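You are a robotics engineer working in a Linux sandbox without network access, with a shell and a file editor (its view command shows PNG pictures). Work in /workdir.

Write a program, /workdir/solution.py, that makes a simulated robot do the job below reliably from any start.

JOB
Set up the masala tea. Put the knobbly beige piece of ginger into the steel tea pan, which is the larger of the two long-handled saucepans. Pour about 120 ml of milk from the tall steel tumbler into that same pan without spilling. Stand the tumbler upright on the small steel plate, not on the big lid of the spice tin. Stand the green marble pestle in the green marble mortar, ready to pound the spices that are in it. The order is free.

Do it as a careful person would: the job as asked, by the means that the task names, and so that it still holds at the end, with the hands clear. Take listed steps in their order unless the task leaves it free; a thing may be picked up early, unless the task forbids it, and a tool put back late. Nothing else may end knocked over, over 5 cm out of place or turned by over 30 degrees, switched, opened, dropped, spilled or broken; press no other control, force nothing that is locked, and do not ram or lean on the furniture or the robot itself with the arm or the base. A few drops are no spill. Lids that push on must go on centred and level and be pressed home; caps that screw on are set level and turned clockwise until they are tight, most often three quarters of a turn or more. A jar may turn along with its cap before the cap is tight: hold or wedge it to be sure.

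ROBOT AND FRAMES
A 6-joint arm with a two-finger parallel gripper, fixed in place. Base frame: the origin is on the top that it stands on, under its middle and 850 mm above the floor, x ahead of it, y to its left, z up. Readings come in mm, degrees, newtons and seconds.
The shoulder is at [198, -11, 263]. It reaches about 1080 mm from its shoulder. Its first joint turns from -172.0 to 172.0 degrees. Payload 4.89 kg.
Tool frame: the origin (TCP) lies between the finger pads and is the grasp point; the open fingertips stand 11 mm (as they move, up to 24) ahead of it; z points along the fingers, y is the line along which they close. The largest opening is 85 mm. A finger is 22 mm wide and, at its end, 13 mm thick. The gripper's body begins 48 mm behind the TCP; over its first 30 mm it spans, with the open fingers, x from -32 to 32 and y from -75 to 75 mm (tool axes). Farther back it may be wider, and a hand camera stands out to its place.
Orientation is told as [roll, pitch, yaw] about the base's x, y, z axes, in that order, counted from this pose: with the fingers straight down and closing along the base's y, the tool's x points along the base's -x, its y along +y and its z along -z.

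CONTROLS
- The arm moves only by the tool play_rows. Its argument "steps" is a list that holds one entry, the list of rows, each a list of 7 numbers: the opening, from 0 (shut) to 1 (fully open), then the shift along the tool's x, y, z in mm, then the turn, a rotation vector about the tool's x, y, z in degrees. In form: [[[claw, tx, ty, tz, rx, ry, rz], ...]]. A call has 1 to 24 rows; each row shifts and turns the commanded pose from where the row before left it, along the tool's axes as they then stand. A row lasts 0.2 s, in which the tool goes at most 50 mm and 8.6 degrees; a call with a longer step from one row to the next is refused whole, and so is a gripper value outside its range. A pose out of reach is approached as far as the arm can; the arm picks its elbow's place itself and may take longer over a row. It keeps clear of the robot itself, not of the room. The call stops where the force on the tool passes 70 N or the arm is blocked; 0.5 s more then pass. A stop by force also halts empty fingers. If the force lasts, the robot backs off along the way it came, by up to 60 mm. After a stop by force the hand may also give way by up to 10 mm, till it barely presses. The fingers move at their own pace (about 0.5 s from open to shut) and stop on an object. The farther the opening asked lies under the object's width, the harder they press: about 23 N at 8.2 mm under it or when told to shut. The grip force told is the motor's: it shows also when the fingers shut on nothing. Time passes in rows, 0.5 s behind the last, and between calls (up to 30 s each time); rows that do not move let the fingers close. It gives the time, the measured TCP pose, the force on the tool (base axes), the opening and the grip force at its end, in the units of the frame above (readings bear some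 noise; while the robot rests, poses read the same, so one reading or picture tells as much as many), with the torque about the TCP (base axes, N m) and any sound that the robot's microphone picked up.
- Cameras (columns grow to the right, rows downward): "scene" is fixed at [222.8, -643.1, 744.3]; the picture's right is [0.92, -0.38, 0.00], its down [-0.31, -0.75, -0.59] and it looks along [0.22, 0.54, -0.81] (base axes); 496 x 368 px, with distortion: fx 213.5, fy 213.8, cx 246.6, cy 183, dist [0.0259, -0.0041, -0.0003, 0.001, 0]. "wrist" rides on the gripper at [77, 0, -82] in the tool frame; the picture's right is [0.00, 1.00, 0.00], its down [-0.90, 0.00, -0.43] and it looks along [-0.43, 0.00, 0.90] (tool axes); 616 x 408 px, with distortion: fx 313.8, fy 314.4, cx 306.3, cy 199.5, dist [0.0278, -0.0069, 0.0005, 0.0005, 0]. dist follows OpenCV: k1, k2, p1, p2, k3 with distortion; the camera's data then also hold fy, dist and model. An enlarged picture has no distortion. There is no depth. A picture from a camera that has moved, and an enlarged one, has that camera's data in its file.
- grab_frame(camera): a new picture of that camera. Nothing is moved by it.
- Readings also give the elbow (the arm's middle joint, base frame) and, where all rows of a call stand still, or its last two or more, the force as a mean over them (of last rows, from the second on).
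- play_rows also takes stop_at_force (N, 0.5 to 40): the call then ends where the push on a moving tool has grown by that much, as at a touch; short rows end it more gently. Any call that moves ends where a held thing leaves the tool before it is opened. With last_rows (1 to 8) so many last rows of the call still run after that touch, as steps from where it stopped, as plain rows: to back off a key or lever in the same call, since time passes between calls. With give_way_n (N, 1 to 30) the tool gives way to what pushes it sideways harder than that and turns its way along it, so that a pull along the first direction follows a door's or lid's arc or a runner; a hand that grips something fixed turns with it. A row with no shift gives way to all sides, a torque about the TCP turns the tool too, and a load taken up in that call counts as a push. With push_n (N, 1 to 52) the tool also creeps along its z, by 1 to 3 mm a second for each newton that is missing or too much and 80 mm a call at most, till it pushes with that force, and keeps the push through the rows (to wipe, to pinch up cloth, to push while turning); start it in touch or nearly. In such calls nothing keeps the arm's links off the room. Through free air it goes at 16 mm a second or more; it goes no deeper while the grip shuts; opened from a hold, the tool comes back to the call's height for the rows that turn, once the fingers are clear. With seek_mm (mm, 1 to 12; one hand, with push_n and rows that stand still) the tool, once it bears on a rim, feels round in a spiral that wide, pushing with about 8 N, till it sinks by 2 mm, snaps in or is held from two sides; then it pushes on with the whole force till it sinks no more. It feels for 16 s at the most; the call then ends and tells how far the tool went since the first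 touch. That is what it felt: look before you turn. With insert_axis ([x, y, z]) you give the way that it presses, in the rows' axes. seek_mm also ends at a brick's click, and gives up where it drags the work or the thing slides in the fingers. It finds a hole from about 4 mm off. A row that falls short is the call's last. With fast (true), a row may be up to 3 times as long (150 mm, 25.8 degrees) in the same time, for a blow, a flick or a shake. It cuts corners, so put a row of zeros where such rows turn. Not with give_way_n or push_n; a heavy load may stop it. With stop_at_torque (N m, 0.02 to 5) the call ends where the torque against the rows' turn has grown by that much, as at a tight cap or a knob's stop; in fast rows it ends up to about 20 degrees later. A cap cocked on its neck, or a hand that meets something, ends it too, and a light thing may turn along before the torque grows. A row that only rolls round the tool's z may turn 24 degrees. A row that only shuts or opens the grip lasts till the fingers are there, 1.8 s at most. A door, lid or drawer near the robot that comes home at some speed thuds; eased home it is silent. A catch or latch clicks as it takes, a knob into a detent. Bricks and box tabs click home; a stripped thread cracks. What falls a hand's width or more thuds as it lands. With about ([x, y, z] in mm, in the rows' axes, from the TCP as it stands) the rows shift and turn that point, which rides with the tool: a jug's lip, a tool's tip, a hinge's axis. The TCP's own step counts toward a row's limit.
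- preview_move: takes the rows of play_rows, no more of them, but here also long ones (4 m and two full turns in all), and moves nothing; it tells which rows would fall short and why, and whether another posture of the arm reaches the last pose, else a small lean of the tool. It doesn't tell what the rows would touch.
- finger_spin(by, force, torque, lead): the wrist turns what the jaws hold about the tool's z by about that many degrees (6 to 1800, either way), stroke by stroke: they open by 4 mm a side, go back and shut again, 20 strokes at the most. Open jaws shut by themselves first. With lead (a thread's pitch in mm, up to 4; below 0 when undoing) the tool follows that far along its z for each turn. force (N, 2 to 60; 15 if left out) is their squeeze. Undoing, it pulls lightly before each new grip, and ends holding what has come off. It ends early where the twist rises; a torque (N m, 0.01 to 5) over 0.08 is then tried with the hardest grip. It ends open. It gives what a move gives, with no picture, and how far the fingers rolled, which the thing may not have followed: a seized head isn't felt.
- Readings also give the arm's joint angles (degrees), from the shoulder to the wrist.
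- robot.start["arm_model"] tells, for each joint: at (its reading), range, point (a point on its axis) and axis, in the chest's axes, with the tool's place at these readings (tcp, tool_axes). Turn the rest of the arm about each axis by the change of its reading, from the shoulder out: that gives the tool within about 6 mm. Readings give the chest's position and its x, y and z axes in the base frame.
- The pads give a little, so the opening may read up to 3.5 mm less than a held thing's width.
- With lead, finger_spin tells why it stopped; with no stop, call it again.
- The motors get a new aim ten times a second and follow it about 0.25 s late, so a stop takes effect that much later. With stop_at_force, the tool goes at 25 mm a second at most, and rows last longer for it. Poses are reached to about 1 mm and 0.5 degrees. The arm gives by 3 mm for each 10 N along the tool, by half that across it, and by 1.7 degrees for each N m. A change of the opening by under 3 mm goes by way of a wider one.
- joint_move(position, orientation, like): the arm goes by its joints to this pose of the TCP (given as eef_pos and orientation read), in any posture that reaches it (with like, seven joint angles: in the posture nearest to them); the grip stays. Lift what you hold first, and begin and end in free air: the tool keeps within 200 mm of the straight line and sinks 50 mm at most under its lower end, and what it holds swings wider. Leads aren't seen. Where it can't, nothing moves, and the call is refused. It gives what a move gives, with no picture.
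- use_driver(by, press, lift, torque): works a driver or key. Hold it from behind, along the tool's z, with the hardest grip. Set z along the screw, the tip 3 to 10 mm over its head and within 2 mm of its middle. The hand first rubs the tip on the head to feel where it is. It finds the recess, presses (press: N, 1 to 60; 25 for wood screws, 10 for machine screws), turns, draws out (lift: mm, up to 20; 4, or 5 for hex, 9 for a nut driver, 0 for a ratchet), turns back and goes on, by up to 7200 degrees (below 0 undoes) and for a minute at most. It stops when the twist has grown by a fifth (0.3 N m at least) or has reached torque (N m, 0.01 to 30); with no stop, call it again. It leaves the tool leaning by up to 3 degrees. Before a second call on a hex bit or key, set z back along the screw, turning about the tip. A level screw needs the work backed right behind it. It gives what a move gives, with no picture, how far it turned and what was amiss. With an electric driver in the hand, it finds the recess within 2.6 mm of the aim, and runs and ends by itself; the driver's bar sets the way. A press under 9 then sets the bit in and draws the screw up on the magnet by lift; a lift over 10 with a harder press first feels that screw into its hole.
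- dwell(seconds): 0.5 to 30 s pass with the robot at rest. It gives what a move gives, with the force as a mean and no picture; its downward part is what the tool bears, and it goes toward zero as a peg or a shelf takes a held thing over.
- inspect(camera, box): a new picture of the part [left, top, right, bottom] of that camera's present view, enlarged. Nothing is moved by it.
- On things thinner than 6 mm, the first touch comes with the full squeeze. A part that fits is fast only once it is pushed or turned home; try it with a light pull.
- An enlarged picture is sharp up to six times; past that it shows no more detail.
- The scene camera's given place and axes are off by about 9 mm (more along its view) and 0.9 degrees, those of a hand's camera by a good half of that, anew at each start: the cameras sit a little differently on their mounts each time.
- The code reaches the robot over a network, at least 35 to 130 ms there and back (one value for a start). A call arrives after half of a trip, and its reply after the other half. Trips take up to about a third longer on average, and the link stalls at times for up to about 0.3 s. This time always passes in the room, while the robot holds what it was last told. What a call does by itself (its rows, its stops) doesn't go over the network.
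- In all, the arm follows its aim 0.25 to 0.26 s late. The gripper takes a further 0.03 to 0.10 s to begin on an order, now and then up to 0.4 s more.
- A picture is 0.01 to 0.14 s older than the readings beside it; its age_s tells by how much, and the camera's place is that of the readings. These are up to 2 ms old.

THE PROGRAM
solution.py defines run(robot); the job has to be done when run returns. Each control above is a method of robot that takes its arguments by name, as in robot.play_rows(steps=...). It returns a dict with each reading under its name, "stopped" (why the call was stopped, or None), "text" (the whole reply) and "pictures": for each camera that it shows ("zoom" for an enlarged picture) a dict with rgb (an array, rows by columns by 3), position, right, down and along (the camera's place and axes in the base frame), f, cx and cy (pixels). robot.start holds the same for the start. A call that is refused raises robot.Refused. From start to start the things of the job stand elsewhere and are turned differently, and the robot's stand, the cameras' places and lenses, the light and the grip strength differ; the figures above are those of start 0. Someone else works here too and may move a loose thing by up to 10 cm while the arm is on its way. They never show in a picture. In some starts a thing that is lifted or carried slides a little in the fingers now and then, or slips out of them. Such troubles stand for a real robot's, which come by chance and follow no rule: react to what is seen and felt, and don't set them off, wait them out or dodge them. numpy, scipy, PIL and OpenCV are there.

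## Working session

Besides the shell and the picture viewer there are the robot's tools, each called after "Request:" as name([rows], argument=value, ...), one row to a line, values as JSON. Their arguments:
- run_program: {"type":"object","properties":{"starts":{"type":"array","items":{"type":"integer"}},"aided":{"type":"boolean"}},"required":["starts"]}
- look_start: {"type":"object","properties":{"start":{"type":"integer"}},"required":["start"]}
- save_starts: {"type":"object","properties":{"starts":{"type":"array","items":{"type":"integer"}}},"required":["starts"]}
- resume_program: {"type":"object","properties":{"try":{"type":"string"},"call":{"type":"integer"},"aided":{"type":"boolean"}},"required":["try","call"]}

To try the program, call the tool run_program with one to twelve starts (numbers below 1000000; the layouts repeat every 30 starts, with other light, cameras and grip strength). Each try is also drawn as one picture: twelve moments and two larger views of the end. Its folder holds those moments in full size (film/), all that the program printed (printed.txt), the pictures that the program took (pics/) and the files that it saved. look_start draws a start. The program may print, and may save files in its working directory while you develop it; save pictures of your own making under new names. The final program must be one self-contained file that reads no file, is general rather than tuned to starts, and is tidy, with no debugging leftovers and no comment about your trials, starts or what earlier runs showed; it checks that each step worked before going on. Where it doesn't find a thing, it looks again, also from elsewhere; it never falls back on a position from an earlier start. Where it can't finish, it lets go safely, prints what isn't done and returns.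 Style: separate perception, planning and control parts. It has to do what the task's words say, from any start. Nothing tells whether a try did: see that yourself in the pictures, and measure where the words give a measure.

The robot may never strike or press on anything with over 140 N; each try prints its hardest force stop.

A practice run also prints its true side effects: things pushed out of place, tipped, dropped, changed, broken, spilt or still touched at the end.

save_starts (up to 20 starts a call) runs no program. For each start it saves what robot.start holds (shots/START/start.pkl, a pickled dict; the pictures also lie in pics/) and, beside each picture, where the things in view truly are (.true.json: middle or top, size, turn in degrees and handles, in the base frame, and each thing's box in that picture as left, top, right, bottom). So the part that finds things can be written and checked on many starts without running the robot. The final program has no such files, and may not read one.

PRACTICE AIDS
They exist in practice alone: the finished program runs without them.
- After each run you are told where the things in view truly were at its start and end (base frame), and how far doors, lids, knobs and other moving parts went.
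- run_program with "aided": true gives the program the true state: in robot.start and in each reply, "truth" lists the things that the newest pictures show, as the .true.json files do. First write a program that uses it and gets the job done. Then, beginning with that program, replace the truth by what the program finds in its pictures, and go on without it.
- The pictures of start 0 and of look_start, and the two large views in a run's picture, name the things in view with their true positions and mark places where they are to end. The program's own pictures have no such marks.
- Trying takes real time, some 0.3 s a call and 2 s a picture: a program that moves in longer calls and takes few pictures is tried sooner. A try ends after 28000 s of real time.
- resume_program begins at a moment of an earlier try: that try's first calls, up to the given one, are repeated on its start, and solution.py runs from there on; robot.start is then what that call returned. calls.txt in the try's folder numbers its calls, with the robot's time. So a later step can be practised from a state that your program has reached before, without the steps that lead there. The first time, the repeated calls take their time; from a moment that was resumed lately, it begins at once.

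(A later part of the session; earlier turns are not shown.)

```bash
cd /workdir; sed -n 1,330p src/p1_see.py
```

```text
# ======================================================================================
# Perception: calibrated pictures, and finding the things in them
# ======================================================================================

Piece = namedtuple("Piece", "centre axis")              # the pestle's axis runs from head to knob
Hold = namedtuple("Hold", "name foot axis")             # a held thing, in the tool frame
Fit = namedtuple("Fit", "centre axis support")


class Counter(namedtuple("Counter", "along inward front")):
    """The worktop: its two directions, and how far inward its front edge is."""

    @property
    def wall(self):
        return self.front + WORKTOP_DEPTH

    def point(self, u, v, z=0.0):
        return u * self.along + v * self.inward + z * UP

    def holds(self, points, border=0.0):
        depth = points @ self.inward
        return (depth > self.front + border) & (depth < self.wall - border)


class View:
    """A picture with its camera's geometry.

    mount corrects the camera's given place (shift, then turn, in the hand's axes), and
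    neutral is the colour that grey things have in this camera.
    """

    def __init__(self, picture, hand_axes=np.eye(3), mount=np.zeros(6), neutral=None):
        self.picture, self.hand_axes = picture, hand_axes
        self.focal = np.array([picture["f"], picture.get("fy", picture["f"])])
        self.middle = np.array([picture["cx"], picture["cy"]])
        self.dist = np.array(picture.get("dist", np.zeros(5)), float)
        self.rgb = np.asarray(picture["rgb"], np.float32) + 6
        self.size = np.array(self.rgb.shape[1::-1])
        self.light = np.log(self.rgb.mean(-1))
        self.neutral = self.dark_tint() if neutral is None else neutral
        self.remount(mount)

    def remount(self, mount):
        axes = np.array([self.picture[k] for k in ("right", "down", "along")], float)
        self.eye = self.picture["position"] + self.hand_axes @ mount[:3]
        self.axes = axes @ turn(self.hand_axes @ mount[3:]).T
        return self

    def dark_tint(self):
        """The colour of the darker parts of the picture, which are mostly the grey worktop."""
        low, high = np.percentile(self.light, (12, 40))
        pixels = self.rgb[(self.light >= low) & (self.light <= high)]
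        return np.median(pixels / pixels.mean(1, keepdims=True), axis=0)

    def colours(self):
        """The white-balanced picture, and its log ratios of red to green and green to blue."""
        rgb = cv2.GaussianBlur(self.rgb / self.neutral.astype(np.float32), (0, 0), 0.7)
        return rgb, np.log(rgb[..., 0] / rgb[..., 1]), np.log(rgb[..., 1] / rgb[..., 2])

    def project(self, points):
        local = (points - self.eye) @ self.axes.T
        depth = np.maximum(local[..., 2], 1e-3)
        x, y = np.clip(local[..., 0] / depth, -2, 2), np.clip(local[..., 1] / depth, -2, 2)
        k1, k2, p1, p2 = self.dist[:4]
        r2 = x * x + y * y
        gain = 1 + k1 * r2 + k2 * r2 * r2
        return np.stack([x * gain + 2 * p1 * x * y + p2 * (r2 + 2 * x * x),
                         y * gain + 2 * p2 * x * y + p1 * (r2 + 2 * y * y)], -1) * self.focal + self.middle

    def inside(self, pixels, border=2):
        return ((pixels >= border) & (pixels <= self.size - 1 - border)).all(-1)

    def shows(self, point, border=20):
        return bool(self.inside(self.project(point), border))

    def rays(self, pixels):
        flat = ((np.asarray(pixels, float) - self.middle) / self.focal).reshape(-1, 1, 2)
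        flat = cv2.undistortPoints(flat, np.eye(3), self.dist).reshape(-1, 2)
        return unit(np.column_stack([flat, np.ones(len(flat))]) @ self.axes)

    def on_level(self, pixels, z):
        """Where these pixels' rays meet the height z."""
        rays = self.rays(pixels)
        return self.eye + rays * (z - self.eye[2]) / np.minimum(rays[:, 2:], -1e-3)

    def sample(self, image, pixels):
        pixels = pixels.astype(np.float32)
        return cv2.remap(image.astype(np.float32), pixels[..., 0], pixels[..., 1], cv2.INTER_LINEAR,
                         borderMode=cv2.BORDER_REPLICATE)

    def outline(self, centre, radius, bottom, top):
        """The mask of the pixels that an upright cylinder covers."""
        mask = np.zeros(self.light.shape, np.uint8)
        points = np.vstack([circle(at_height(centre, z), UP, radius, 32)[0] for z in (bottom, top)])
        points = points[(points - self.eye) @ self.axes[2] > 10]
        if len(points) > 2:
            cv2.fillConvexPoly(mask, cv2.convexHull(self.project(points).round().astype(np.int32)), 1)
        return mask > 0


def level_grid(low, high, step, z):
    x, y = np.meshgrid(np.arange(low[0], high[0], step), np.arange(low[1], high[1], step))
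    return np.stack([x, y, np.full(x.shape, float(z))], -1)


def blobs(mask, least):
    """The pixels (column, row) of each connected patch of at least that size."""
    _, labels, stats, _ = cv2.connectedComponentsWithStats(mask.astype(np.uint8))
    return [np.argwhere(labels == i)[:, ::-1].astype(float)
            for i in np.flatnonzero(stats[1:, cv2.CC_STAT_AREA] >= least) + 1]


def spread(points):
    """The middle of level points, the compass direction of their long side, and both extents."""
    middle = points.mean(0)
    variances, directions = np.linalg.eigh(np.cov(points[:, :2].T))
    return middle, bearing(directions[:, 1]), np.sqrt(12 * np.maximum(variances[::-1], 0))


def marble_green(view):
    """How much greener than grey each pixel is, in light or shade; zero for other hues."""
    rgb, _, yellow = view.colours()
    return np.where((yellow > -0.06) & (yellow < 0.24), (rgb[..., 1] - rgb[..., 0]) / (rgb[..., 1] + 30), 0)


def find_marble(view):
    """The rough place of the green marble things within the arm's reach, or None."""
    best, best_area = None, 1200.0
    for pixels in blobs(marble_green(view) > 0.085, 12):
        points = view.on_level(pixels, 35.0)
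        middle, _, extent = spread(points)
        area = extent.prod()
        if 250 < np.hypot(*middle[:2]) < 1100 and middle[0] > 0 and extent[0] < 260 and area > best_area:
            best, best_area = middle, area
    return best


def find_counter(views):
    """The worktop, from its long straight front edge against the reddish floor; or None."""
    grid = level_grid((100, -1000), (1200, 900), 3, 0)
    points, normals = [], []
    for view in views:
        pixels = view.project(grid)
        floor = (view.sample(view.colours()[1], pixels) > 0.15).astype(np.float32)
        dy, dx = np.gradient(cv2.GaussianBlur(floor, (0, 0), 1.2))
        edge = view.inside(pixels, 8) & (np.hypot(dx, dy) > 0.24)
        points.append(grid[edge])
        normals.append(-heading(np.degrees(np.arctan2(dy[edge], dx[edge]))))
    points, normals = np.vstack(points), np.vstack(normals)
    on_edge = np.zeros(len(points), bool)
    for inward in heading(np.arange(0.0, 360.0, 1.0)):
        facing, depth = normals @ inward > 0.95, points @ inward
        counts, depths = np.histogram(depth[facing], np.arange(-1000, 0, 5))
        near = facing & (np.abs(depth - depths[np.argmax(np.convolve(counts, [1, 1, 1], "same"))] - 2.5) < 12)
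        if near.sum() > on_edge.sum():
            on_edge = near
    if on_edge.sum() < 200:
        return None
    middle, direction, _ = spread(points[on_edge])
    along = heading(direction) * np.sign(cosd(direction))
    inward = np.cross(UP, along) * -np.sign(middle @ np.cross(UP, along))
    return Counter(along, inward, middle @ inward)


def edge_field(view, grid):
    """Edge directions on a level grid, as complex numbers of doubled angle and up to unit size."""
    pixels = view.project(grid)
    light = cv2.GaussianBlur(view.sample(view.light, pixels), (0, 0), 0.6)
    dy, dx = np.gradient(light)
    slope = dx + 1j * dy
    seen = view.inside(pixels)
    return seen * slope ** 2 / (np.abs(slope) ** 2 + 0.035 ** 2), seen


def ring_scores(view, kind, grid, step):
    """For each grid point, how well this kind of rim fits round it."""
    radius = RIMS[kind].radius
    field, seen = edge_field(view, grid)
    span = np.arange(-int(radius / step) - 3, int(radius / step) + 4) * step
    offset = span[None] + 1j * span[:, None]
    ring = np.exp(-0.5 * ((np.abs(offset) - radius) / 1.0) ** 2)
    ring /= ring.sum()
    share = signal.fftconvolve(seen.astype(np.float32), ring, "same")
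    score = signal.fftconvolve(field, ring * np.exp(-2j * np.angle(offset)), "same").real
    score /= np.maximum(share, 0.7)
    if kind == "mortar":
        band = (np.abs(np.abs(offset) - radius - 6) < 4).astype(np.float32)
        green = view.sample(view.colours()[1], view.project(grid)) < -0.07
        green = signal.fftconvolve(green * seen, band / band.sum(), "same") / np.maximum(share, 0.7)
        score = np.minimum(1.0, green + 0.1) * (score + green) / 2
    return score


def search_rim(views, kind, grid, step, allowed):
    """The three best allowed places on the grid for this kind of rim, as far as any fit."""
    scores = np.sort([ndimage.maximum_filter(ring_scores(view, kind, grid, step), 7)
                      for view in views], axis=0)
    score = allowed * ndimage.gaussian_filter(scores[-2:].mean(0), 2.0)
    places = []
    while len(places) < 3 and score.max() > 0.33:
        places.append(grid[np.unravel_index(np.argmax(score), score.shape)])
        score[np.linalg.norm(grid - places[-1], axis=-1) < 20] = 0
    return places


def fit_rim(view, kind, centre, axis=UP, reach=8.0, loose=False):
    """Fits a rim to the edges near its expected outline: sliding level, or in any way if loose."""
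    radius, sign = RIMS[kind].radius, 1.0 if kind == "mortar" else -1.0
    light = cv2.GaussianBlur(view.light, (0, 0), 0.6)
    _, outward = circle(centre, axis, radius, 96)
    scale = view.focal[0] / np.linalg.norm(centre - view.eye)
    tilts = outward[[0, 24]]

    def ring(p):
        if loose:
            return centre + p[:3] + radius * outward @ turn(p[3:] @ tilts).T
        return centre + [p[0], p[1], 0] + (radius + p[2]) * outward

    p = np.zeros(5 if loose else 3)
    for width in (reach, reach / 2, max(reach / 4, 1.5), 1.5):
        pixels = view.project(ring(p))
        normals = unit(np.roll(pixels, -1, 0) - np.roll(pixels, 1, 0) + 1e-9)[:, ::-1] * [1, -1]
        normals *= np.sign(((pixels - pixels.mean(0)) * normals).sum())
        span = max(width * scale, 2.0)
        offsets = np.linspace(-span, span, int(span * 4) + 1)
        lines = pixels[:, None] + offsets[:, None] * normals[:, None]
        slope = sign * (view.sample(light, lines + 0.7 * normals[:, None])
                        - view.sample(light, lines - 0.7 * normals[:, None]))
        best = np.argmax(slope * (1 - 0.3 * (offsets / span) ** 2), axis=1)
        seen = view.inside(pixels, 3)
        used = seen & (slope[np.arange(len(best)), best] > 0.05)
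        if used.sum() < 20:
            return Fit(centre, axis, 0.0)
        edges = lines[np.arange(len(best)), best]

        def misses(q):
            return ((view.project(ring(q)) - edges) * normals).sum(1)[used]

        p = optimize.least_squares(lambda q: np.append(misses(q), 0 if loose else 2 * scale * q[2]),
                                   p, loss="cauchy", f_scale=max(span / 5, 0.5)).x
    support = (np.abs(misses(p)) < max(0.9, 0.5 * scale)).sum() / max(seen.sum(), 64)
    if loose:
        return Fit(centre + p[:3], turn(p[3:] @ tilts) @ axis, support)
    return Fit(centre + [p[0], p[1], 0], axis, support if abs(p[2]) < min(1.5 + 0.03 * radius, 3.2) else 0.0)


def calibrate(sightings, mount):
    """The hand camera's mount error that makes all sightings of each rim agree on one place.

    A sighting is (view, label of the rim's stay at one place, its height, its middle's pixel).
    """
    labels = sorted({s[1] for s in sightings})
    which = np.array([labels.index(s[1]) for s in sightings])

    def places(mount):
        return np.array([view.remount(mount).on_level(pixel, z)[0, :2]
                         for view, _, z, pixel in sightings])

    first = places(mount)
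    noise = np.array([0.2 + (view.eye[2] - z) / 1200 for view, _, z, _ in sightings])[:, None]

    def misses(p):
        errors = (places(p[:6]) - p[6:].reshape(-1, 2)[which]) / noise
        return np.concatenate([errors.ravel(), p[:6] / [6, 6, 6, 0.6, 0.6, 0.6]])

    p = np.concatenate([mount] + [np.median(first[which == i], 0) for i in range(len(labels))])
    for scale in (8.0, 2.0):
        p = optimize.least_squares(misses, p, loss="cauchy", f_scale=scale, ftol=1e-4).x
    return p[:6]


def find_handle(views, pan):
    """The compass direction of the pan's handle: the spoke with an edge along both its sides."""
    grid = level_grid(pan[:2] - 240, pan[:2] + 240, 2.0, 212.0)
    directions = np.arange(-180.0, 180.0, 1.0)
    along, across = np.meshgrid(np.arange(90.0, 215.0, 4.0), np.arange(-14.0, 15.0, 2.0))
    spokes = (pan + along[..., None] * heading(directions)[:, None, None]
              + across[..., None] * heading(directions + 90)[:, None, None])
    cells = np.round((spokes - grid[0, 0]) / 2.0).astype(int)
    total = np.zeros(len(directions))
    for view in views:
        field = edge_field(view, grid)[0][cells[..., 1], cells[..., 0]]
        lines = -(field * np.exp(-2j * np.radians(directions))[:, None, None]).real.mean(2)
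        total += np.minimum(lines[:, :5].max(1), lines[:, -5:].max(1))
    return directions[np.argmax(ndimage.gaussian_filter1d(total, 1.5, mode="wrap"))]


def ginger_patches(view, hidden=False):
    """The pixels of each beige patch."""
    rgb, red, yellow = view.colours()
    mask = (yellow > 0.22) & (yellow - red > 0.13) & (red > 0.02) & (red < 0.22)
    mask &= (rgb[..., 1] - rgb[..., 2] > 11) & ~np.asarray(hidden)
    return blobs(cv2.morphologyEx(mask.astype(np.uint8), cv2.MORPH_CLOSE, np.ones((3, 3))), 25)


def find_ginger(view, floor, hidden=False):
    """All patches of the ginger's colour and size, taken to lie on a surface at that height."""
    found = []
    for pixels in ginger_patches(view, hidden):
        if view.inside(pixels).all():
            middle, direction, extent = spread(view.on_level(pixels, floor + GINGER_HEIGHT / 2))
            if 16 < extent[0] < 38 and 11 < extent[1] < 29:
                found.append(Piece(middle, heading(direction)))
    return found


def pestle_cover(view, rays, pestle):
    """For each ray, how far the pestle covers it, from 0 to 1."""
    eye = view.eye - pestle.centre
    along = rays @ pestle.axis
    nearest = (along * (eye @ pestle.axis) - rays @ eye) / np.maximum(1 - along ** 2, 1e-3)
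    ends = np.sort([(s * PESTLE_HALF * pestle.axis - eye) @ rays.T for s in (-1, 1)], axis=0)
    depth = np.clip(nearest, *ends)[:, None] + np.linspace(-14, 14, 9)
    s = eye @ pestle.axis + depth * along[:, None]
    out = np.sqrt(np.maximum(eye @ eye + 2 * depth * (rays @ eye)[:, None] + depth ** 2 - s ** 2, 0))
    gap = np.maximum(out - np.interp(s, *PESTLE_PROFILE.T), np.abs(s) - PESTLE_HALF).min(1)
    return 0.5 - 0.5 * np.tanh(gap / max(0.6, np.linalg.norm(eye) / view.focal[0]))


def fit_pestle(view, model, starts, hidden):
    """Fits the outline of model(parameters) to the green pixels, from the best of these starts.

    Gives the pestle, and the share of its outline's area by which the picture disagrees.
    """
    guesses = [model(np.array(start, float)) for start in starts]
    region = np.zeros(view.light.shape, np.uint8)
    scale = view.focal[0] / np.linalg.norm(guesses[0].centre - view.eye)
    for guess in guesses:
        ends = view.project(guess.centre + np.outer([-1, 1], PESTLE_HALF * guess.axis)).round()
        cv2.line(region, *(tuple(int(v) for v in end) for end in ends), 1, int(56 * scale) + 1)
```

```bash
cd /workdir; sed -n 330,600p src/p1_see.py
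```

```text
        cv2.line(region, *(tuple(int(v) for v in end) for end in ends), 1, int(56 * scale) + 1)
    stride = max(1, int(round(scale * 0.9)))
    rows, columns = np.nonzero(((region > 0) & ~hidden)[::stride, ::stride])
    green = marble_green(view)[::stride, ::stride][rows, columns]
    if (green > 0.07).sum() < 30:
        return guesses[0], 1.0
    green = np.clip(green / np.percentile(green[green > 0.07], 75) * 3.0 - 1.05, 0, 1)
    rays = view.rays(np.column_stack([columns, rows]) * stride)
    fits = []
    for start in np.array(starts, float):
        fit = optimize.least_squares(lambda q: pestle_cover(view, rays, model(start + q)) - green,
                                     np.full(len(start), 0.01), max_nfev=25, ftol=1e-4)
        fits.append((2 * fit.cost, tuple(start + fit.x)))
    cost, best = min(fits)
    pestle = model(np.array(best))
    return pestle, cost / max(pestle_cover(view, rays, pestle).sum(), 1.0)


def mortar_outline(view, mortar):
    if mortar is None:
        return np.zeros(view.light.shape, bool)
    return (view.outline(mortar, MORTAR_RADIUS + 2, 22, RIMS["mortar"].height)
            | view.outline(mortar, MORTAR_RADIUS - 10, 0, 22))


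def find_loose_pestle(view, mortar):
    """The pestle where it lies or stands on the worktop, and its misfit."""
    hidden = mortar_outline(view, mortar)
    mask = (marble_green(view) > 0.08) & ~hidden
    found = [(None, 1.0)]
    for pixels in blobs(cv2.morphologyEx(mask.astype(np.uint8), cv2.MORPH_CLOSE, np.ones((3, 3))), 120):
        middle, direction, extent = spread(view.on_level(pixels, PESTLE_RADIUS))
        if extent[0] > 150 or not 12 < extent[1] < 55 or not view.inside(pixels).all():
            continue
        if extent[0] > 55:
            found.append(fit_pestle(view, lambda q: Piece(at_height(q, PESTLE_RADIUS), heading(q[2])),
                                    [(*middle[:2], direction), (*middle[:2], direction + 180)], hidden))
        if found[-1][1] > 0.1 and (mortar is None or apart(middle, mortar) > MORTAR_RADIUS + 40):
            found.append(fit_pestle(view, lambda q: Piece(at_height(q, PESTLE_HALF), UP),
                                    [view.on_level(pixels, 60.0).mean(0)[:2]], hidden))
    return min(found, key=lambda f: f[1])


def outline_contrast(view, image, centres, axes):
    """For each supposed pestle, how much higher the image is on it than just beside it."""
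    centres, axes = centres[:, None], axes[:, None]
    ray = unit(centres - view.eye)
    side, facing = unit(np.cross(axes, ray)), (axes * ray).sum(-1, keepdims=True)
    along, angles = np.linspace(-38, 42, 15)[:, None], np.linspace(-75, 75, 9)[:, None]
    spine, radius = centres + along * axes, np.interp(along, *PESTLE_PROFILE.T)
    across, beyond = side * sind(angles), unit(axes - facing * ray) * cosd(angles)
    knob = centres + 43 * axes + 15 * across + 7.5 * np.sqrt(1 + 3 * facing ** 2) * beyond

    def step(points, outward):
        inner, outer = (view.sample(image, view.project(points + d * outward)) for d in (-2.2, 2.2))
        return (inner - outer).sum(1)

    length = np.sqrt(1 - facing.ravel() ** 2)
    flanks = step(spine + radius * side, side) + step(spine - radius * side, -side)
    contrast = (length * flanks + step(knob, across + beyond)) / (length * 2 * len(along) + 2 * len(angles))
    return contrast * view.sample(image, view.project(spine)).mean(1)


def green_as_mortar(view, mortar):
    """How nearly each pixel is as green as the mortar's top; its inside is duller."""
    rgb = view.colours()[0]
    green = rgb[..., 1] - rgb[..., 0]
    top = np.median(view.sample(green, view.project(circle(mortar, UP, MORTAR_TOP_RADIUS, 24)[0][None])))
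    return np.clip(1.2 * green / max(top, 3.0), 0, 1)


def find_pestle_in_mortar(views, mortar):
    """The pestle standing or leaning head down in the mortar, and its misfit."""
    tilt, offset, height = PESTLE_LEANING
    upright = level_grid(mortar[:2] - 15, mortar[:2] + 16, 1.5, MORTAR_FLOOR + PESTLE_HALF + 1).reshape(-1, 3)
    way, ahead, aside = np.reshape(np.meshgrid(np.arange(0, 360, 2), [-3, 0, 3], np.linspace(-3, 3, 5)), (3, -1, 1))
    toward = heading(way.ravel())
    leaning = at_height(mortar, height) + (offset + ahead) * toward + aside * np.cross(UP, toward)
    centres = np.vstack([upright, leaning])
    axes = np.vstack([np.tile(UP, (len(upright), 1)), UP * cosd(tilt) + toward * sind(tilt)])
    contrast = np.mean([outline_contrast(view, green_as_mortar(view, mortar), centres, axes) for view in views], 0)
    best = np.argmax(contrast)
    return Piece(centres[best], axes[best]), 0.024 / max(contrast[best], 0.024)


def find_held_tumbler(view, frame):
    """How the tumbler sits in the hand, however it has slid or swung; and the share of its rim that fits."""
    place, axes = frame
    radius, height = RIMS["tumbler"]
    pitch, above, ahead = np.reshape(np.meshgrid(np.arange(48.0, 100.0, 3.0), np.arange(18.0, 76.0, 1.5),
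                                                 np.arange(-2.0, 25.0, 1.5)), (3, -1, 1))
    ups = axes[:, 0] * sind(pitch) - axes[:, 2] * cosd(pitch)
    forwards = np.cross(ups, axes[:, 1])
    centres = place + above * ups + ahead * forwards
    angles = np.arange(0.0, 360.0, 12.0)[:, None]
    outward = forwards[:, None] * cosd(angles) + axes[:, 1] * sind(angles)
    light = cv2.GaussianBlur(view.light, (0, 0), 1.5)
    inner, outer = (view.project(centres[:, None] + r * outward) for r in (radius - 1.2, radius + 1.6))
    steps = np.clip(view.sample(light, inner) - view.sample(light, outer), -0.25, 0.25)
    scores = (steps * view.inside(outer)).mean(1)
    fits = [fit_rim(view, "tumbler", centres[i], ups[i], reach=3.0, loose=True) for i in np.argsort(-scores)[:4]]
    best = max(fits, key=lambda fit: fit.support)
    axis = unit(axes.T @ best.axis * [1, 0, 1])
    return Hold("tumbler", (axes.T @ (best.centre - place) - height * axis) * [1, 0, 1], axis), best.support


class MilkGauge:
    """The amounts of milk, from all weighings of the empty hand and of the held tumbler."""

    def __init__(self):
        self.empty, self.held, self.full = [], [], None

    def begin_pour(self):
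        self.full = np.mean(self.held) if self.full is None else self.full
        self.held = []

    @property
    def left(self):
        return (np.mean(self.held) - np.mean(self.empty) - TUMBLER_WEIGHT) / MILK_N_PER_ML

    @property
    def poured(self):
        return 0.0 if self.full is None else (self.full - np.mean(self.held)) / MILK_N_PER_ML


class Kitchen:
    """What the pictures have shown: the hand camera's calibration, and where the things are."""

    def __init__(self):
        self.mount, self.neutral = np.zeros(6), None
        self.sightings, self.stays = [], dict.fromkeys(RIMS, 0)
        self.counter = self.burner = self.handle = None
        self.burner_is_sure = False
        self.things = {}

    def place(self, name):
        return self.things[name].centre if name in self.things else None

    def view(self, picture, hand_axes):
        return View(picture, hand_axes, self.mount, self.neutral)

    def stove_point(self, u, v):
        return at_height(self.burner, 0) + self.counter.point(u, v)

    def on_stove(self, point):
        if self.burner is None:
            return False
        offset = point - self.stove_point(*STOVE_MIDDLE)
        return (abs(offset @ self.counter.along) < STOVE_HALF[0] - 5
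                and abs(offset @ self.counter.inward) < STOVE_HALF[1] - 10)

    def read_counter(self, views):
        self.neutral = np.median([view.dark_tint() for view in views], axis=0)
        for view in views:
            view.neutral = self.neutral
        self.counter = find_counter(views) or self.counter

    def read_survey(self, views):
        """Finds all things anew from pictures that cover the worktop."""
        known, self.things = self.things, {}
        seen = {}
        for kind in RIMS:
            fits = self.rim_fits(views, kind, known[kind].centre) if kind in known else []
            if sum(fit.support for _, fit in fits) < 0.8:
                fits = self.rim_search(views, kind, self.counter.point(650, self.counter.front + 330), 620)
            if fits:
                seen[kind] = fits
                self.things[kind] = Piece(np.median([fit.centre for _, fit in fits], axis=0), UP)
        self.note_rims(seen)
        for view in views:
            view.remount(self.mount)
        if self.burner is None:
            self.counter = find_counter(views) or self.counter
        if "pan" in self.things:
            self.handle = heading(find_handle(views, self.place("pan")))
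            self.burner = self.burner if self.burner_is_sure else self.place("pan")
        self.search(views, "pestle")
        self.search(views, "ginger")

    def rim_fits(self, views, kind, guess, reach=12.0):
        fits = [(view, fit_rim(view, kind, guess, reach=reach)) for view in views if view.shows(guess, 8)]
        return [(view, fit) for view, fit in fits if fit.support > 0.55]

    def rim_search(self, views, kind, middle, span):
        """The fits of the best candidate within span of the middle that is none of the other things."""
        step = 2.0
        grid = level_grid(middle[:2] - span, middle[:2] + span, step, RIMS[kind].height)
        allowed = self.counter.holds(grid, -30) & (np.abs(grid[..., :2] - [20, 0]) > [140, 200]).any(-1)
        for other in set(RIMS) & set(self.things) - {kind}:
            if {kind, other} != {"tumbler", "plate"}:
                allowed &= (np.linalg.norm(grid[..., :2] - self.place(other)[:2], axis=-1)
                            > RIMS[other].radius + 0.6 * RIMS[kind].radius)
        candidates = [self.rim_fits(views, kind, place) for place in search_rim(views, kind, grid, step, allowed)]
        return max(candidates, key=lambda fits: sum(fit.support ** 3 for _, fit in fits), default=[])

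    def note_rims(self, seen):
        """Takes in new fits of rims: refines the calibration with them, then sets the places."""
        pixels = {kind: [view.project(fit.centre) for view, fit in fits] for kind, fits in seen.items()}
        if len(self.sightings) < 36:
            for kind in set(seen) & {"mortar", "pan", "tumbler", "plate"}:
                self.stays[kind] += len(seen[kind]) > 1 or apart(seen[kind][0][1].centre, self.place(kind)) > 6
                self.sightings += [(view, (kind, self.stays[kind]), fit.centre[2], pixel)
                                   for (view, fit), pixel in zip(seen[kind], pixels[kind]) if fit.support > 0.75]
            if self.sightings:
                self.mount = calibrate(self.sightings, self.mount)
        for kind, fits in seen.items():
            places = [view.remount(self.mount).on_level(pixel, fit.centre[2])[0]
                      for (view, fit), pixel in zip(fits, pixels[kind])]
            self.things[kind] = Piece(np.median(places, axis=0), UP)

    def ginger_candidates(self, view):
        """The ginger-like pieces on the worktop or the stove, outside the vessels."""
        hidden = mortar_outline(view, self.place("mortar"))
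        for kind in {"tin", "cup", "pan"} & set(self.things):
            hidden |= view.outline(self.place(kind), RIMS[kind].radius + 4,
                                   PAN_FLOOR if kind == "pan" else 0, RIMS[kind].height)
        found = [piece for floor in (0.0, STOVE_TOP) for piece in find_ginger(view, floor, hidden)
                 if self.on_stove(piece.centre) == (floor > 0)]
        return [piece for piece in found
                if self.counter.holds(piece.centre, -25) and 220 < np.hypot(*piece.centre[:2]) < 1130]

    def pestle_candidate(self, views):
        """The pestle's best fit in these pictures and its misfit: on the worktop, or else in the mortar."""
        mortar = self.place("mortar")
        found = [find_loose_pestle(view, mortar) for view in views]
        if mortar is not None and all(misfit > 0.12 for _, misfit in found):
            free = [view for view, fit in self.rim_fits(views, "mortar", mortar) if fit.support > 0.65]
            found += [find_pestle_in_mortar(free, mortar)] if free else []
        return min(found, key=lambda f: f[1])

    def search(self, views, name):
        """Takes the best candidate in these pictures as the thing's place, if there is one."""
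        if name == "pestle":
            pestle, misfit = self.pestle_candidate(views)
            if misfit < 0.25:
                self.things[name] = pestle
        elif name == "ginger":
            found = [piece for view in views for piece in self.ginger_candidates(view)]
            if found:
                self.things[name] = max(found, key=lambda a: sum(apart(a.centre, b.centre) < 12 for b in found))
        else:
            fits = self.rim_search(views, name, self.place(name), 240)
            if fits:
                self.things[name] = Piece(fits[-1][1].centre, UP)

    def confirm(self, view, name):
        """Whether the picture shows the thing where it is expected; if so, its place is refined."""
        expected = self.things[name]
        if name in RIMS:
            fits = self.rim_fits([view], name, expected.centre, 8.0)
            if fits:
                self.note_rims({name: fits})
                if name == "pan" and not self.burner_is_sure:
                    self.burner, self.burner_is_sure = self.place("pan"), True
            return bool(fits)
        if name == "ginger":
            found = self.ginger_candidates(view)
        else:
            pestle, misfit = self.pestle_candidate([view])
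            found = [pestle] if misfit < 0.16 and angle_between(pestle.axis, expected.axis) < 6 else []
        found = [piece for piece in found if np.linalg.norm(piece.centre - expected.centre) < 8]
        if found:
            from_above = angle_between(unit(view.eye - expected.centre), UP) < 12
            self.things[name] = found[0] if name == "pestle" or from_above else Piece(found[0].centre, expected.axis)
        return bool(found)

    def ginger_is_in_pan(self, view):
        pan = self.place("pan")
        return any(apart(piece.centre, pan) < RIMS["pan"].radius for piece in find_ginger(view, PAN_FLOOR))
```

```bash
cd /workdir; cat src/p2_plan.py
```

```text
# ======================================================================================
# Planning: the arm's kinematics, clearances, routes and grasps
# ======================================================================================

SHOULDER = np.array([60.0, 0.0, 263.0])     # on the first joint's axis
UPPER_ARM, FOREARM, WRIST_SIDE, WRIST_LINK, WRIST_TO_TOOL = 425.0, 392.2, 133.5, 100.0, 242.0
WINDOW_SILL = 125.0                         # how far things on the wall stand out from it
CLUTTER_DEPTH, CLUTTER_TOP = 235.0, 170.0   # the strip along the wall where other things stand
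ROOM_TO_GRASP = 3.5                         # with a smaller gap, a thing is shoved into the open first
RAKE_OPENING, RAKE_RUN_UP = 7.0, 16.0
TUMBLER_GRASP = 36.0                        # how far under its rim the tumbler is held
CARRY_TILT = 28.0                           # a tilt of the tumbler that lets the camera see past it
STAND_BACK = 170.0                          # how far short of the pan the tumbler waits
POUR_LAG = (0.8, 0.014)                     # a brisk pour's tilt beyond the brim-full one, and more for each ml
JOINT_LIMITS = np.array([(-103, 120), (-80, 105), (17, 152), (-55, 255), (12, 168), (-170, 170)])


def solve_arm(poses):
    """Joint angles of the elbow-up posture (NaN out of reach), and the skeleton's points."""
    axes = pose_axes(poses)
    x, z = axes[..., 0], axes[..., 2]
    wrist = poses[:, :3] - WRIST_TO_TOOL * z - SHOULDER
    with np.errstate(invalid="ignore"):
        pan = bearing(wrist) - np.degrees(np.arcsin(WRIST_SIDE / np.hypot(*wrist[:, :2].T)))
        ahead, side = heading(pan), heading(pan + 90)
        link = unit(np.cross(z, side))
        knuckle = wrist - WRIST_LINK * link
        reach, rise = (knuckle * ahead).sum(1), knuckle[:, 2]
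        bend = np.arccos((reach ** 2 + rise ** 2 - UPPER_ARM ** 2 - FOREARM ** 2)
                         / (2 * UPPER_ARM * FOREARM))
    lean = np.arctan2(reach, rise) - np.arctan2(FOREARM * np.sin(bend),
                                                UPPER_ARM + FOREARM * np.cos(bend))
    nod = np.degrees(lean + bend - np.arctan2((link * ahead).sum(1), link[:, 2])) + 90
    swing = np.degrees(np.arccos((z * side).sum(1)))
    roll = np.degrees(np.arctan2((np.cross(x, link) * z).sum(1), -(link * x).sum(1)))
    joints = np.stack([pan, np.degrees(lean), np.degrees(bend), (nod + 80) % 360 - 80, swing, roll], 1)
    elbow = UPPER_ARM * (ahead * np.sin(lean)[:, None] + UP * np.cos(lean)[:, None])
    return joints, dict(side=side, link=link, wrist=wrist + SHOULDER,
                        knuckle=knuckle + SHOULDER, elbow=elbow + SHOULDER)


def hand_shape(opening, hold=None):
    """Balls (x, y, z, radius) in the tool frame that outline the gripper, its camera and its load."""
    y, tip = opening / 2, fingertip(opening)
    knuckle = 62 + 7 * opening / MAX_OPENING
    balls = []
    for s in (-1, 1):
        balls += [(x, s * (y + t), tip - d, 0) for x in (-11, 0, 11) for t in (0, 13)
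                  for d in (0, 12, 25, 37)]
        for x in (-14, 0, 14):
            balls += [(x, s * (y + 22), tip - 42, 1), (x, s * (y + 32), tip - 50, 1),
                      (x, s * max(knuckle, y + 32), tip - 72, 2), (x, s * knuckle, tip - 98, 2)]
        balls += [(s * 32, t, -48, 2) for t in (-30, 0, 30)]
        balls += [(s * 19, t * (y + 8), tip - 44, 1) for t in (-1, 1)]
    balls += [(0, 0, z, 48) for z in (-97, -130, -165, -200, -240, -260)]
    balls += [(50, 0, -98, 16), (82, 0, -92, 30)]
    if hold is not None and hold.name == "tumbler":
        for t in np.linspace(0, 1, 5):
            ring = circle(hold.foot + t * RIMS["tumbler"].height * hold.axis, hold.axis,
                          TUMBLER_FOOT + t * (RIMS["tumbler"].radius - TUMBLER_FOOT), 12)[0]
            balls += [(*point, 0) for point in ring]
    elif hold is not None:
        steps = np.linspace(14, 87, 6) if hold.name == "pestle" else [0]
        balls += [(*(hold.foot + s * hold.axis), 14) for s in steps]
    return np.array(balls, float)


def between(a, b, count):
    t = np.linspace(0, 1, count)[None, :, None]
    return a[:, None] * (1 - t) + b[:, None] * t


def segment_distance(points, a, b):
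    along = (b - a)[:, None]
    offset = points - a[:, None]
    t = np.clip((offset * along).sum(-1) / (along * along).sum(-1), 0, 1)
    return np.linalg.norm(offset - t[..., None] * along, axis=-1)


def prism_distance(level, vertical):
    """The signed distance to a prism, from those to its outline and to its top."""
    return (np.hypot(np.maximum(level, 0), np.maximum(vertical, 0))
            + np.minimum(np.maximum(level, vertical), 0))


def post(centre, radius, top):
    return lambda p: prism_distance(np.hypot(p[..., 0] - centre[0], p[..., 1] - centre[1]) - radius,
                                    p[..., 2] - top)


def block(centre, yaw, half_length, half_depth, top, corner=14.0):
    def distance(p):
        offset = p - at_height(centre, 0)
        level = prism_distance(np.abs(offset @ heading(yaw)) - half_length + corner,
                               np.abs(offset @ heading(yaw + 90)) - half_depth + corner) - corner
        return prism_distance(level, p[..., 2] - top)
    return distance


def rod(a, b, radius):
    def distance(p):
        t = np.clip((p - a) @ (b - a) / ((b - a) @ (b - a)), 0, 1)
        return np.linalg.norm(p - a - t[..., None] * (b - a), axis=-1) - radius
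    return distance


def vessel(rim, inner, outer, floor):
    """A round vessel that narrows toward the worktop."""
    def distance(p):
        r = np.hypot(p[..., 0] - rim[0], p[..., 1] - rim[1])
        outside = r - outer + 0.45 * np.clip(24 - p[..., 2], 0, 24)
        wall = prism_distance(np.maximum(outside, inner - r), p[..., 2] - rim[2])
        return np.minimum(wall, prism_distance(outside, p[..., 2] - floor))
    return distance


class Room:
    """What the arm has to keep clear of, as signed distance functions by name."""

    def __init__(self, kitchen, without=()):
        solids = {"stand": block((20, 0), 0, 145, 235, 108)}
        counter = kitchen.counter
        if counter is not None:
            solids["wall"] = lambda p: counter.wall - WINDOW_SILL - p @ counter.inward
            solids["clutter"] = lambda p: prism_distance(counter.wall - CLUTTER_DEPTH - p @ counter.inward,
                                                         p[..., 2] - CLUTTER_TOP)
        if kitchen.burner is not None:
            solids["stove"] = block(kitchen.stove_point(*STOVE_MIDDLE), bearing(counter.along) - 2,
                                    *STOVE_HALF, STOVE_TOP + 1)
            solids["burner"] = post(kitchen.burner, 97, PAN_FLOOR - 3)
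            for number, knob in enumerate(STOVE_KNOBS):
                solids[f"knob {number}"] = post(kitchen.stove_point(*knob), 26, STOVE_TOP - 3)
        for name, (centre, axis) in kitchen.things.items():
            if name == "pan":
                solids[name] = vessel(centre, 71, 77, PAN_FLOOR)
                solids["handle"] = rod(at_height(centre + 90 * kitchen.handle, 198),
                                       at_height(centre + 219 * kitchen.handle, 218), 15)
            elif name == "mortar":
                solids[name] = vessel(centre, 36, MORTAR_RADIUS, MORTAR_FLOOR)
            elif name == "pestle":
                solids[name] = rod(centre - 39 * axis, centre + 39 * axis, PESTLE_RADIUS + 1)
            elif name == "ginger":
                solids[name] = post(centre, 15, centre[2] + GINGER_HEIGHT / 2)
            else:
                solids[name] = post(centre, RIMS[name].radius + 2, centre[2] + 1)
        self.solids = {name: solid for name, solid in solids.items() if name not in without}

    def distance(self, points):
        return np.min([solid(points) for solid in self.solids.values()], axis=0)

    def clearance(self, poses, shape):
        """Each pose's least gap to the room; far below zero where the arm cannot take the pose."""
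        joints, arm = solve_arm(poses)
        hand = poses[:, None, :3] + np.einsum("nij,mj->nmi", pose_axes(poses), shape[:, :3])
        side = arm["side"]
        forearm = arm["elbow"] + 7 * side, arm["knuckle"] - 127 * side
        upper_arm = SHOULDER + 138 * side, arm["elbow"] + 138 * side
        links = np.concatenate([between(arm["wrist"], arm["knuckle"] - 15 * arm["link"], 4),
                                between(arm["knuckle"], arm["knuckle"] - 145 * side, 4),
                                between(*forearm, 8)], 1)
        points = np.concatenate([hand, links], 1)
        radii = np.concatenate([shape[:, 3], np.full(links.shape[1], 62.0)])
        gap = (self.distance(points) - radii).min(1)
        base = np.broadcast_to(SHOULDER, side.shape)
        for a, b, radius in ((*forearm, 52), (*upper_arm, 68), (base, upper_arm[0], 75),
                             (base - 200 * UP, base, 85)):
            to_arm = (segment_distance(hand, a, b) - shape[:, 3]).min(1) - radius
            gap = np.minimum(gap, 20 + 2 * to_arm)          # the arm's own shape needs less margin
        with np.errstate(invalid="ignore"):
            possible = ((joints > JOINT_LIMITS[:, 0]) & (joints < JOINT_LIMITS[:, 1])).all(1)
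            possible &= (points[..., 2] - radii).min(1) > -2.5
        return np.where(possible, gap, -1e3)


def straight(a, b):
    """Closely spaced poses along the straight line from a to b."""
    change = b - a
    change[3] = wrap(change[3])
    count = int(max(np.linalg.norm(change[:3]) / 6, np.abs(change[3:]).max() / 3)) + 2
    return a + np.linspace(0, 1, count)[:, None] * change


def sweep(a, b):
    """Poses from a to b round the first joint, with the hand turning the way its wrist allows."""
    def arm_plane(radius, azimuth):
        return azimuth - np.degrees(np.arcsin(np.minimum(WRIST_SIDE / radius, 1)))

    def polar(pose):
        radius, azimuth = apart(pose, SHOULDER), bearing(pose[:3] - SHOULDER)
        return np.array([radius, azimuth, pose[2],
                         wrap(pose[3] - 180 - arm_plane(radius, azimuth)), pose[4]])

    p, q = polar(a), polar(b)
    count = int(max(np.linalg.norm(b[:3] - a[:3]) / 12, np.abs(q - p)[3:].max() / 3)) + 2
    share = np.linspace(0, 1, count)
    radius, azimuth, z, yaw, pitch = (p + share[:, None] * (q - p)).T
    place = SHOULDER + radius[:, None] * heading(azimuth)
    poses = np.column_stack([place[:, :2], z, yaw + 180 + arm_plane(radius, azimuth), pitch])
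    if (np.abs(solve_arm(poses)[0][:, 4] - 90) > 68).any():     # dip the fingers under the wrist's axis
        poses[:, 4] -= np.maximum(pitch - 66, 0) * np.minimum(5 * np.minimum(share, 1 - share), 1)
    return poses


def plain_routes(a, b):
    """Ways from a to b, the lowest first: across; up, across and down; or round through open space."""
    heights = [z for z in (130, 170, 210, 250, 290, 330, 380) if z > min(a[2], b[2])]
    for z in [0] + heights:
        rise, sink = (make_pose(at_height(p, max(p[2], z)), *p[3:]) for p in (a, b))
        yield np.vstack([straight(a, rise)[:-1], sweep(rise, sink), straight(sink, b)[1:]])
    across = sweep(a, b)
    for middle in across[[len(across) // 2, -1, 0]]:
        radius = np.clip(apart(middle, SHOULDER), 480, 620)
        for z in (250, 330, 400):
            via = make_pose(at_height(SHOULDER + radius * heading(bearing(middle[:3] - SHOULDER)), z), *middle[3:])
            yield np.vstack([sweep(a, via), sweep(via, b)[1:]])


def sidestep_routes(a, b):
    """Ways that begin or end with a level step, to get out from under something or in under it."""
    for direction in heading(np.arange(0.0, 360.0, 60.0)):
        out, into = shifted(a, 90 * direction), shifted(b, 90 * direction)
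        for route in plain_routes(out, b):
            yield np.vstack([straight(a, out)[:-1], route])
        for route in plain_routes(a, into):
            yield np.vstack([route, straight(into, b)[1:]])


def plan_route(room, a, b, shape, routes=plain_routes, margin=30.0):
    """The first way from a to b that keeps the margin, else the clearest if it will do, else None."""
    wanted = min(room.clearance(np.array([a, b]), shape).min() - 1, margin)
    best, best_gap = None, max(min(wanted, wanted / 2), -50)
    for route in routes(a, b):
        if not (np.abs(np.diff(solve_arm(route)[0], axis=0)) < 40).all():
            continue
        gap = room.clearance(route, shape).min()
        if gap >= max(wanted, -50):
            return route
        if gap > best_gap:
            best, best_gap = route, gap
    return best


def ways_to(room, start, paths, shape):
    """Each of the paths whose beginning can be reached, with the route there."""
    for routes, count in ((plain_routes, 20), (sidestep_routes, 4)):
        for path in paths[:count]:
            route = plan_route(room, start, path[0], shape, routes)
            if route is not None:
                yield path, route


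def rank(room, options, shape, least_gap=1.0):
    """The clear paths among the (penalty, path of poses) options, the best first.

    Besides its penalty, an option pays for tight gaps, a stretched elbow and a strained wrist.
    """
    if not options:
        return []
    paths = np.array([path for _, path in options])
    poses = paths.reshape(-1, 5)
    gaps = np.concatenate([room.clearance(part, shape) for part in np.array_split(poses, len(poses) // 400 + 1)])
    gaps = gaps.reshape(len(paths), -1).min(1)
    joints = np.nan_to_num(solve_arm(poses)[0]).reshape(len(paths), -1, 6)
    strain = np.maximum(35 - joints[..., 2], 0) + 0.6 * np.maximum(np.abs(joints[..., 4] - 90) - 45, 0)
    costs = np.array([penalty for penalty, _ in options]) + strain.max(1) + 300 / (np.maximum(gaps, 0) + 3)
    clear = (gaps > least_gap) & (np.ptp(joints[..., 5], axis=1) < 150)
    clear &= ((joints > JOINT_LIMITS[:, 0] + 3) & (joints < JOINT_LIMITS[:, 1] - 3)).all((1, 2))
    return [paths[index] for index in np.argsort(costs) if clear[index]]


def view_pose(target, distance, yaw, slant, lift=0.0):
    """The pose whose camera sees the target along a ray slanted from straight down toward yaw.

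    The target shows lift degrees above the picture's middle.
    """
    eye = target - distance * (heading(yaw) * sind(slant) - UP * cosd(slant))
    return pose_with(CAMERA_IN_HAND, eye, yaw, slant - lift + CAMERA_TILT)


def view_options(room, target, distance, yaw, slant=0.0, hold=None, firm=False, earlier=()):
    """Poses that give a free view of the target, near the wished one and unlike earlier ones."""
    lift = 0.0 if hold is None else 22.0
    slants = slant + np.array([0, 15, -15, 30, -30, 45])
    if hold is not None and hold.name == "tumbler":
        slants = [upright_pitch(hold) - CARRY_TILT + lift - CAMERA_TILT]
    options = []
    for swing in np.arange(-180.0, 180.0, 20.0):
        for candidate in slants:
            pose = view_pose(target, distance, yaw + swing, candidate, lift)
            eye = pose[:3] + pose_axes(pose) @ CAMERA_IN_HAND
            gap = room.distance(target + np.linspace(0.2, 1, 12)[:, None] * (eye - target)).min()
            options.append((0.6 * abs(candidate - slant) + (0.3 if firm else 0.04) * abs(swing)
                            + 2.0 * max(20 - gap, 0)
                            + sum(40 * (angle_between(unit(eye - target), unit(other - target)) < 20)
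                                  for other in earlier), [pose]))
    return options


def approach(pose, distance):
    """The straight way in along the fingers."""
    return [backed_off(pose, d) for d in np.linspace(distance, 0, 5)]


def descent(pose, height):
    return [shifted(pose, h * UP) for h in np.linspace(height, 0, 5)]


def along_worktop(way_in, way):
    """The way in, a level stretch by way, and the same way out."""
    return [*way_in, *(shifted(way_in[-1], share * way) for share in np.linspace(0.2, 1, 5)), shifted(way_in[0], way)]


def low_grasp(point, floor, yaw, pitch, width):
    """The pose with its pads round a low point and the fingertips' corners about at the floor."""
    z = floor + fingertip(width) * cosd(pitch) + 11 * abs(sind(pitch))
    x = -8 * sind(pitch)
    return pose_with(np.array([x, 0, (z + x * sind(pitch) - point[2]) / cosd(pitch)]), point, yaw, pitch)


def ginger_grasps(ginger, firm=False):
    """Best from straight above and across the piece; a leaning hand only gets it with the pads' corners."""
    floor = ginger.centre[2] - GINGER_HEIGHT / 2
    return [(1.2 * abs(pitch) + 12 * abs(sind(2 * swing)) + 20 * abs(sind(swing)),
             approach(low_grasp(ginger.centre, floor + 0.3, bearing(ginger.axis) + swing, pitch, 20), 70))
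            for swing in np.arange(0.0, 360.0, 15.0)
            for pitch in ((0, 8, -8) if firm else (0, 8, -8, 16, -16, 24, -24, 36, -36))]


def ginger_rakes(ginger, way):
    """Down beyond the piece, along the worktop so as to push it by way, and up again."""
    floor = ginger.centre[2] - GINGER_HEIGHT / 2
    options = []
    for flip, pitch in ((180, 22), (180, 30), (180, 38), (0, -22), (0, -30), (0, -38)):
        behind = low_grasp(ginger.centre - 36 * unit(way), floor + 2.0, bearing(way) + flip, pitch, RAKE_OPENING)
        options.append((0.3 * abs(pitch), along_worktop(descent(behind, 70), way + RAKE_RUN_UP * unit(way))))
    return options


def ginger_releases(pan, hold):
    """Down into the pan, as deep as the knuckles allow."""
    return [(0.8 * drop + 0.1 * abs(ahead),
             descent(pose_with(hold.foot, at_height(pan + ahead * heading(yaw), PAN_FLOOR + 8 + drop), yaw, pitch),
                     150 - drop))
            for yaw in np.arange(0.0, 360.0, 15.0) for pitch in (15, 25, 35)
            for ahead in (0, 15, 30) for drop in (8, 16, 24, 36)]


def tumbler_grasps(rim):
    """From the side, well above the milk's weight, with the palm just clear of the rim."""
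    point = rim.centre - TUMBLER_GRASP * UP
    return [(2 * (80 - pitch), approach(make_pose(point - 5 * heading(yaw), yaw, pitch), distance))
            for yaw in np.arange(0.0, 360.0, 6.0) for pitch, distance in ((80, 100), (75, 90), (70, 80))]


def pestle_grasps(pestle, firm=True):
    """On the shaft and leaning over the knob, so that the hand can then hold the pestle on end.

    Unless firm, also steeper and by the knob alone, about which it would swing if lifted.
    """
    rise = np.degrees(np.arcsin(np.clip(pestle.axis[2], -1, 1)))
    places, leans = (14, 22, 28, 34), (28, 35, 42, 50, 58)
    if not firm:
        places, leans = (*places, 38, 42), (*leans, 21, 14, 7, 0)
    options = []
    for yaw in np.arange(0.0, 360.0, 15.0) if rise > 80 else [bearing(-pestle.axis)]:
        for along, lean in product(places, leans):
            point = pestle.centre + along * pestle.axis
            pose = (low_grasp(point, 2.0, yaw, lean - rise, 30) if point[2] < 20
                    else pose_with(np.array([0, 0, 12.0]), point, yaw, lean - rise))
            penalty = (1.2 * abs(along - 22) + 0.7 * abs(lean - 42)) * (1.0 if firm else 0.2)
            options += [(penalty, approach(pose, 75)), (penalty + 3, descent(pose, 75))]
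    return options


def pestle_drags(pestle, way):
    return [(penalty, along_worktop(path, way)) for penalty, path in pestle_grasps(pestle, firm=False)]


def plan_shove(room, counter, name, thing, shape):
    """Clear paths that rake the ginger or drag the pestle, past all else, to where a firm grasp has room."""
    if name == "ginger":
        grasps, shoves, direction = ginger_grasps, ginger_rakes, bearing(SHOULDER - thing.centre)
        body, distances = thing.centre[None], (100, 70, 140, 45, 180)
    else:
        grasps, shoves, direction = pestle_grasps, pestle_drags, bearing(thing.axis)
        body, distances = at_height(thing.centre, 30) + np.outer([-42, -21, 0, 21, 42], thing.axis), (65, 45, 100, 140)
    least = min(room.distance(body).min() - 1.5, 18)
    ways = [distance * heading(direction + swing) for distance in distances for swing in (0, 15, -15, 30, -30, 45, -45)]
    ways = [way for way in ways if counter.holds(body + way, 28).all() and room.distance(body + way).min() > 21
            and room.distance(np.linspace(body, body + way, 12)).min() > least]
    for gap, way in product((6.0, 1.0), ways):
        paths = rank(room, shoves(thing, way), shape, gap)
        if paths and all(rank(room, grasps(Piece(thing.centre + share * way, thing.axis), True), shape, 6.0)
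                         for share in (0.85, 1.15)):
            return paths
    return []


def upright_pitch(hold):
    """The hand's pitch at which the held thing is upright."""
    return np.degrees(np.arctan2(hold.axis[0], -hold.axis[2]))


def standing(hold, foot, yaw):
    """The pose in which the held thing stands upright with its foot at that point."""
    return pose_with(hold.foot, foot, yaw, upright_pitch(hold))


def stand_options(hold, foot, height):
    """Straight down onto the foot's place, then out along the fingers."""
    poses = [standing(hold, foot + 6 * UP, yaw) for yaw in np.arange(0.0, 360.0, 6.0)]
    return [(0.0, descent(pose, height - 6) + approach(pose, 100)[-2::-1]) for pose in poses]


def bed_options(hold, mortar):
    """As onto the mortar's floor, but beginning above the far side of its top."""
    return [(penalty, [standing(hold, mortar - MORTAR_TOP_RADIUS * heading(path[0][3]) + 20 * UP, path[0][3]), *path])
            for penalty, path in stand_options(hold, at_height(mortar, MORTAR_FLOOR), 55)]


def milk_held(tilt):
    """The millilitres that the tumbler can hold at this tilt."""
    bottom, lip, depth = TUMBLER_INSIDE
    z = (np.arange(200) + 0.5) / 200 * depth
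    radius = bottom + (lip - bottom) * z / depth
    shore = np.clip((lip - (depth - z) * cosd(tilt) / sind(tilt)) / radius, -1, 1)
    return (radius ** 2 * (np.arccos(shore) - shore * np.sqrt(1 - shore ** 2))).mean() * depth / 1000


def tilt_holding(millilitres):
    tilts = np.arange(100.0, 4.0, -1.0)
    return float(np.interp(millilitres, [milk_held(tilt) for tilt in tilts], tilts))


def pouring_tilt(held, wanted):
    """The tilt at which a brisk pour lets out the wanted part of the millilitres held."""
    return tilt_holding(held - wanted) + POUR_LAG[0] + POUR_LAG[1] * wanted


def tumbler_slide(hold):
    """How far the tumbler has slid up in the fingers."""
    return hold.foot @ hold.axis + RIMS["tumbler"].height - TUMBLER_GRASP


def lip_of(hold):
    """The point in the hand where the milk leaves the tumbler."""
    radius, height = RIMS["tumbler"]
    return hold.foot + height * hold.axis + (radius - 1) * np.cross(hold.axis, [0, 1, 0])


def pour_pose(hold, spot, yaw, tilt):
    """The pose at this tilt with the lip over the spot, and the tumbler's foot above the pan's rim."""
    rise = 14 + (RIMS["tumbler"].height + 10) * cosd(min(tilt + 5, 90))
    return pose_with(lip_of(hold), spot + rise * UP, yaw, upright_pitch(hold) - tilt)


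def pour_options(hold, pan, tilt):
    """Pours from any side, beginning far enough back to see the pan.

    Best with the lip past the pan's middle, so that drips fall inside.
    """
    options = []
    for yaw in np.arange(0.0, 360.0, 6.0):
        back = pour_pose(hold, pan - STAND_BACK * heading(yaw) + 20 * UP, yaw, CARRY_TILT)
        for ahead in (18, 9, 0, -10, -20):
            pour = [pour_pose(hold, pan + ahead * heading(yaw), yaw, t) for t in np.linspace(CARRY_TILT, tilt, 4)]
            options.append((0.6 * (18 - ahead), [*np.linspace(back, pour[0], 4)[:-1], *pour]))
    return options


def pour_spot(path, pan):
    """The point, level with the pan's rim, over which one of those pours keeps the lip."""
    return pan + at_height(path[3] - path[0], 0) - STAND_BACK * heading(path[0, 3])
```

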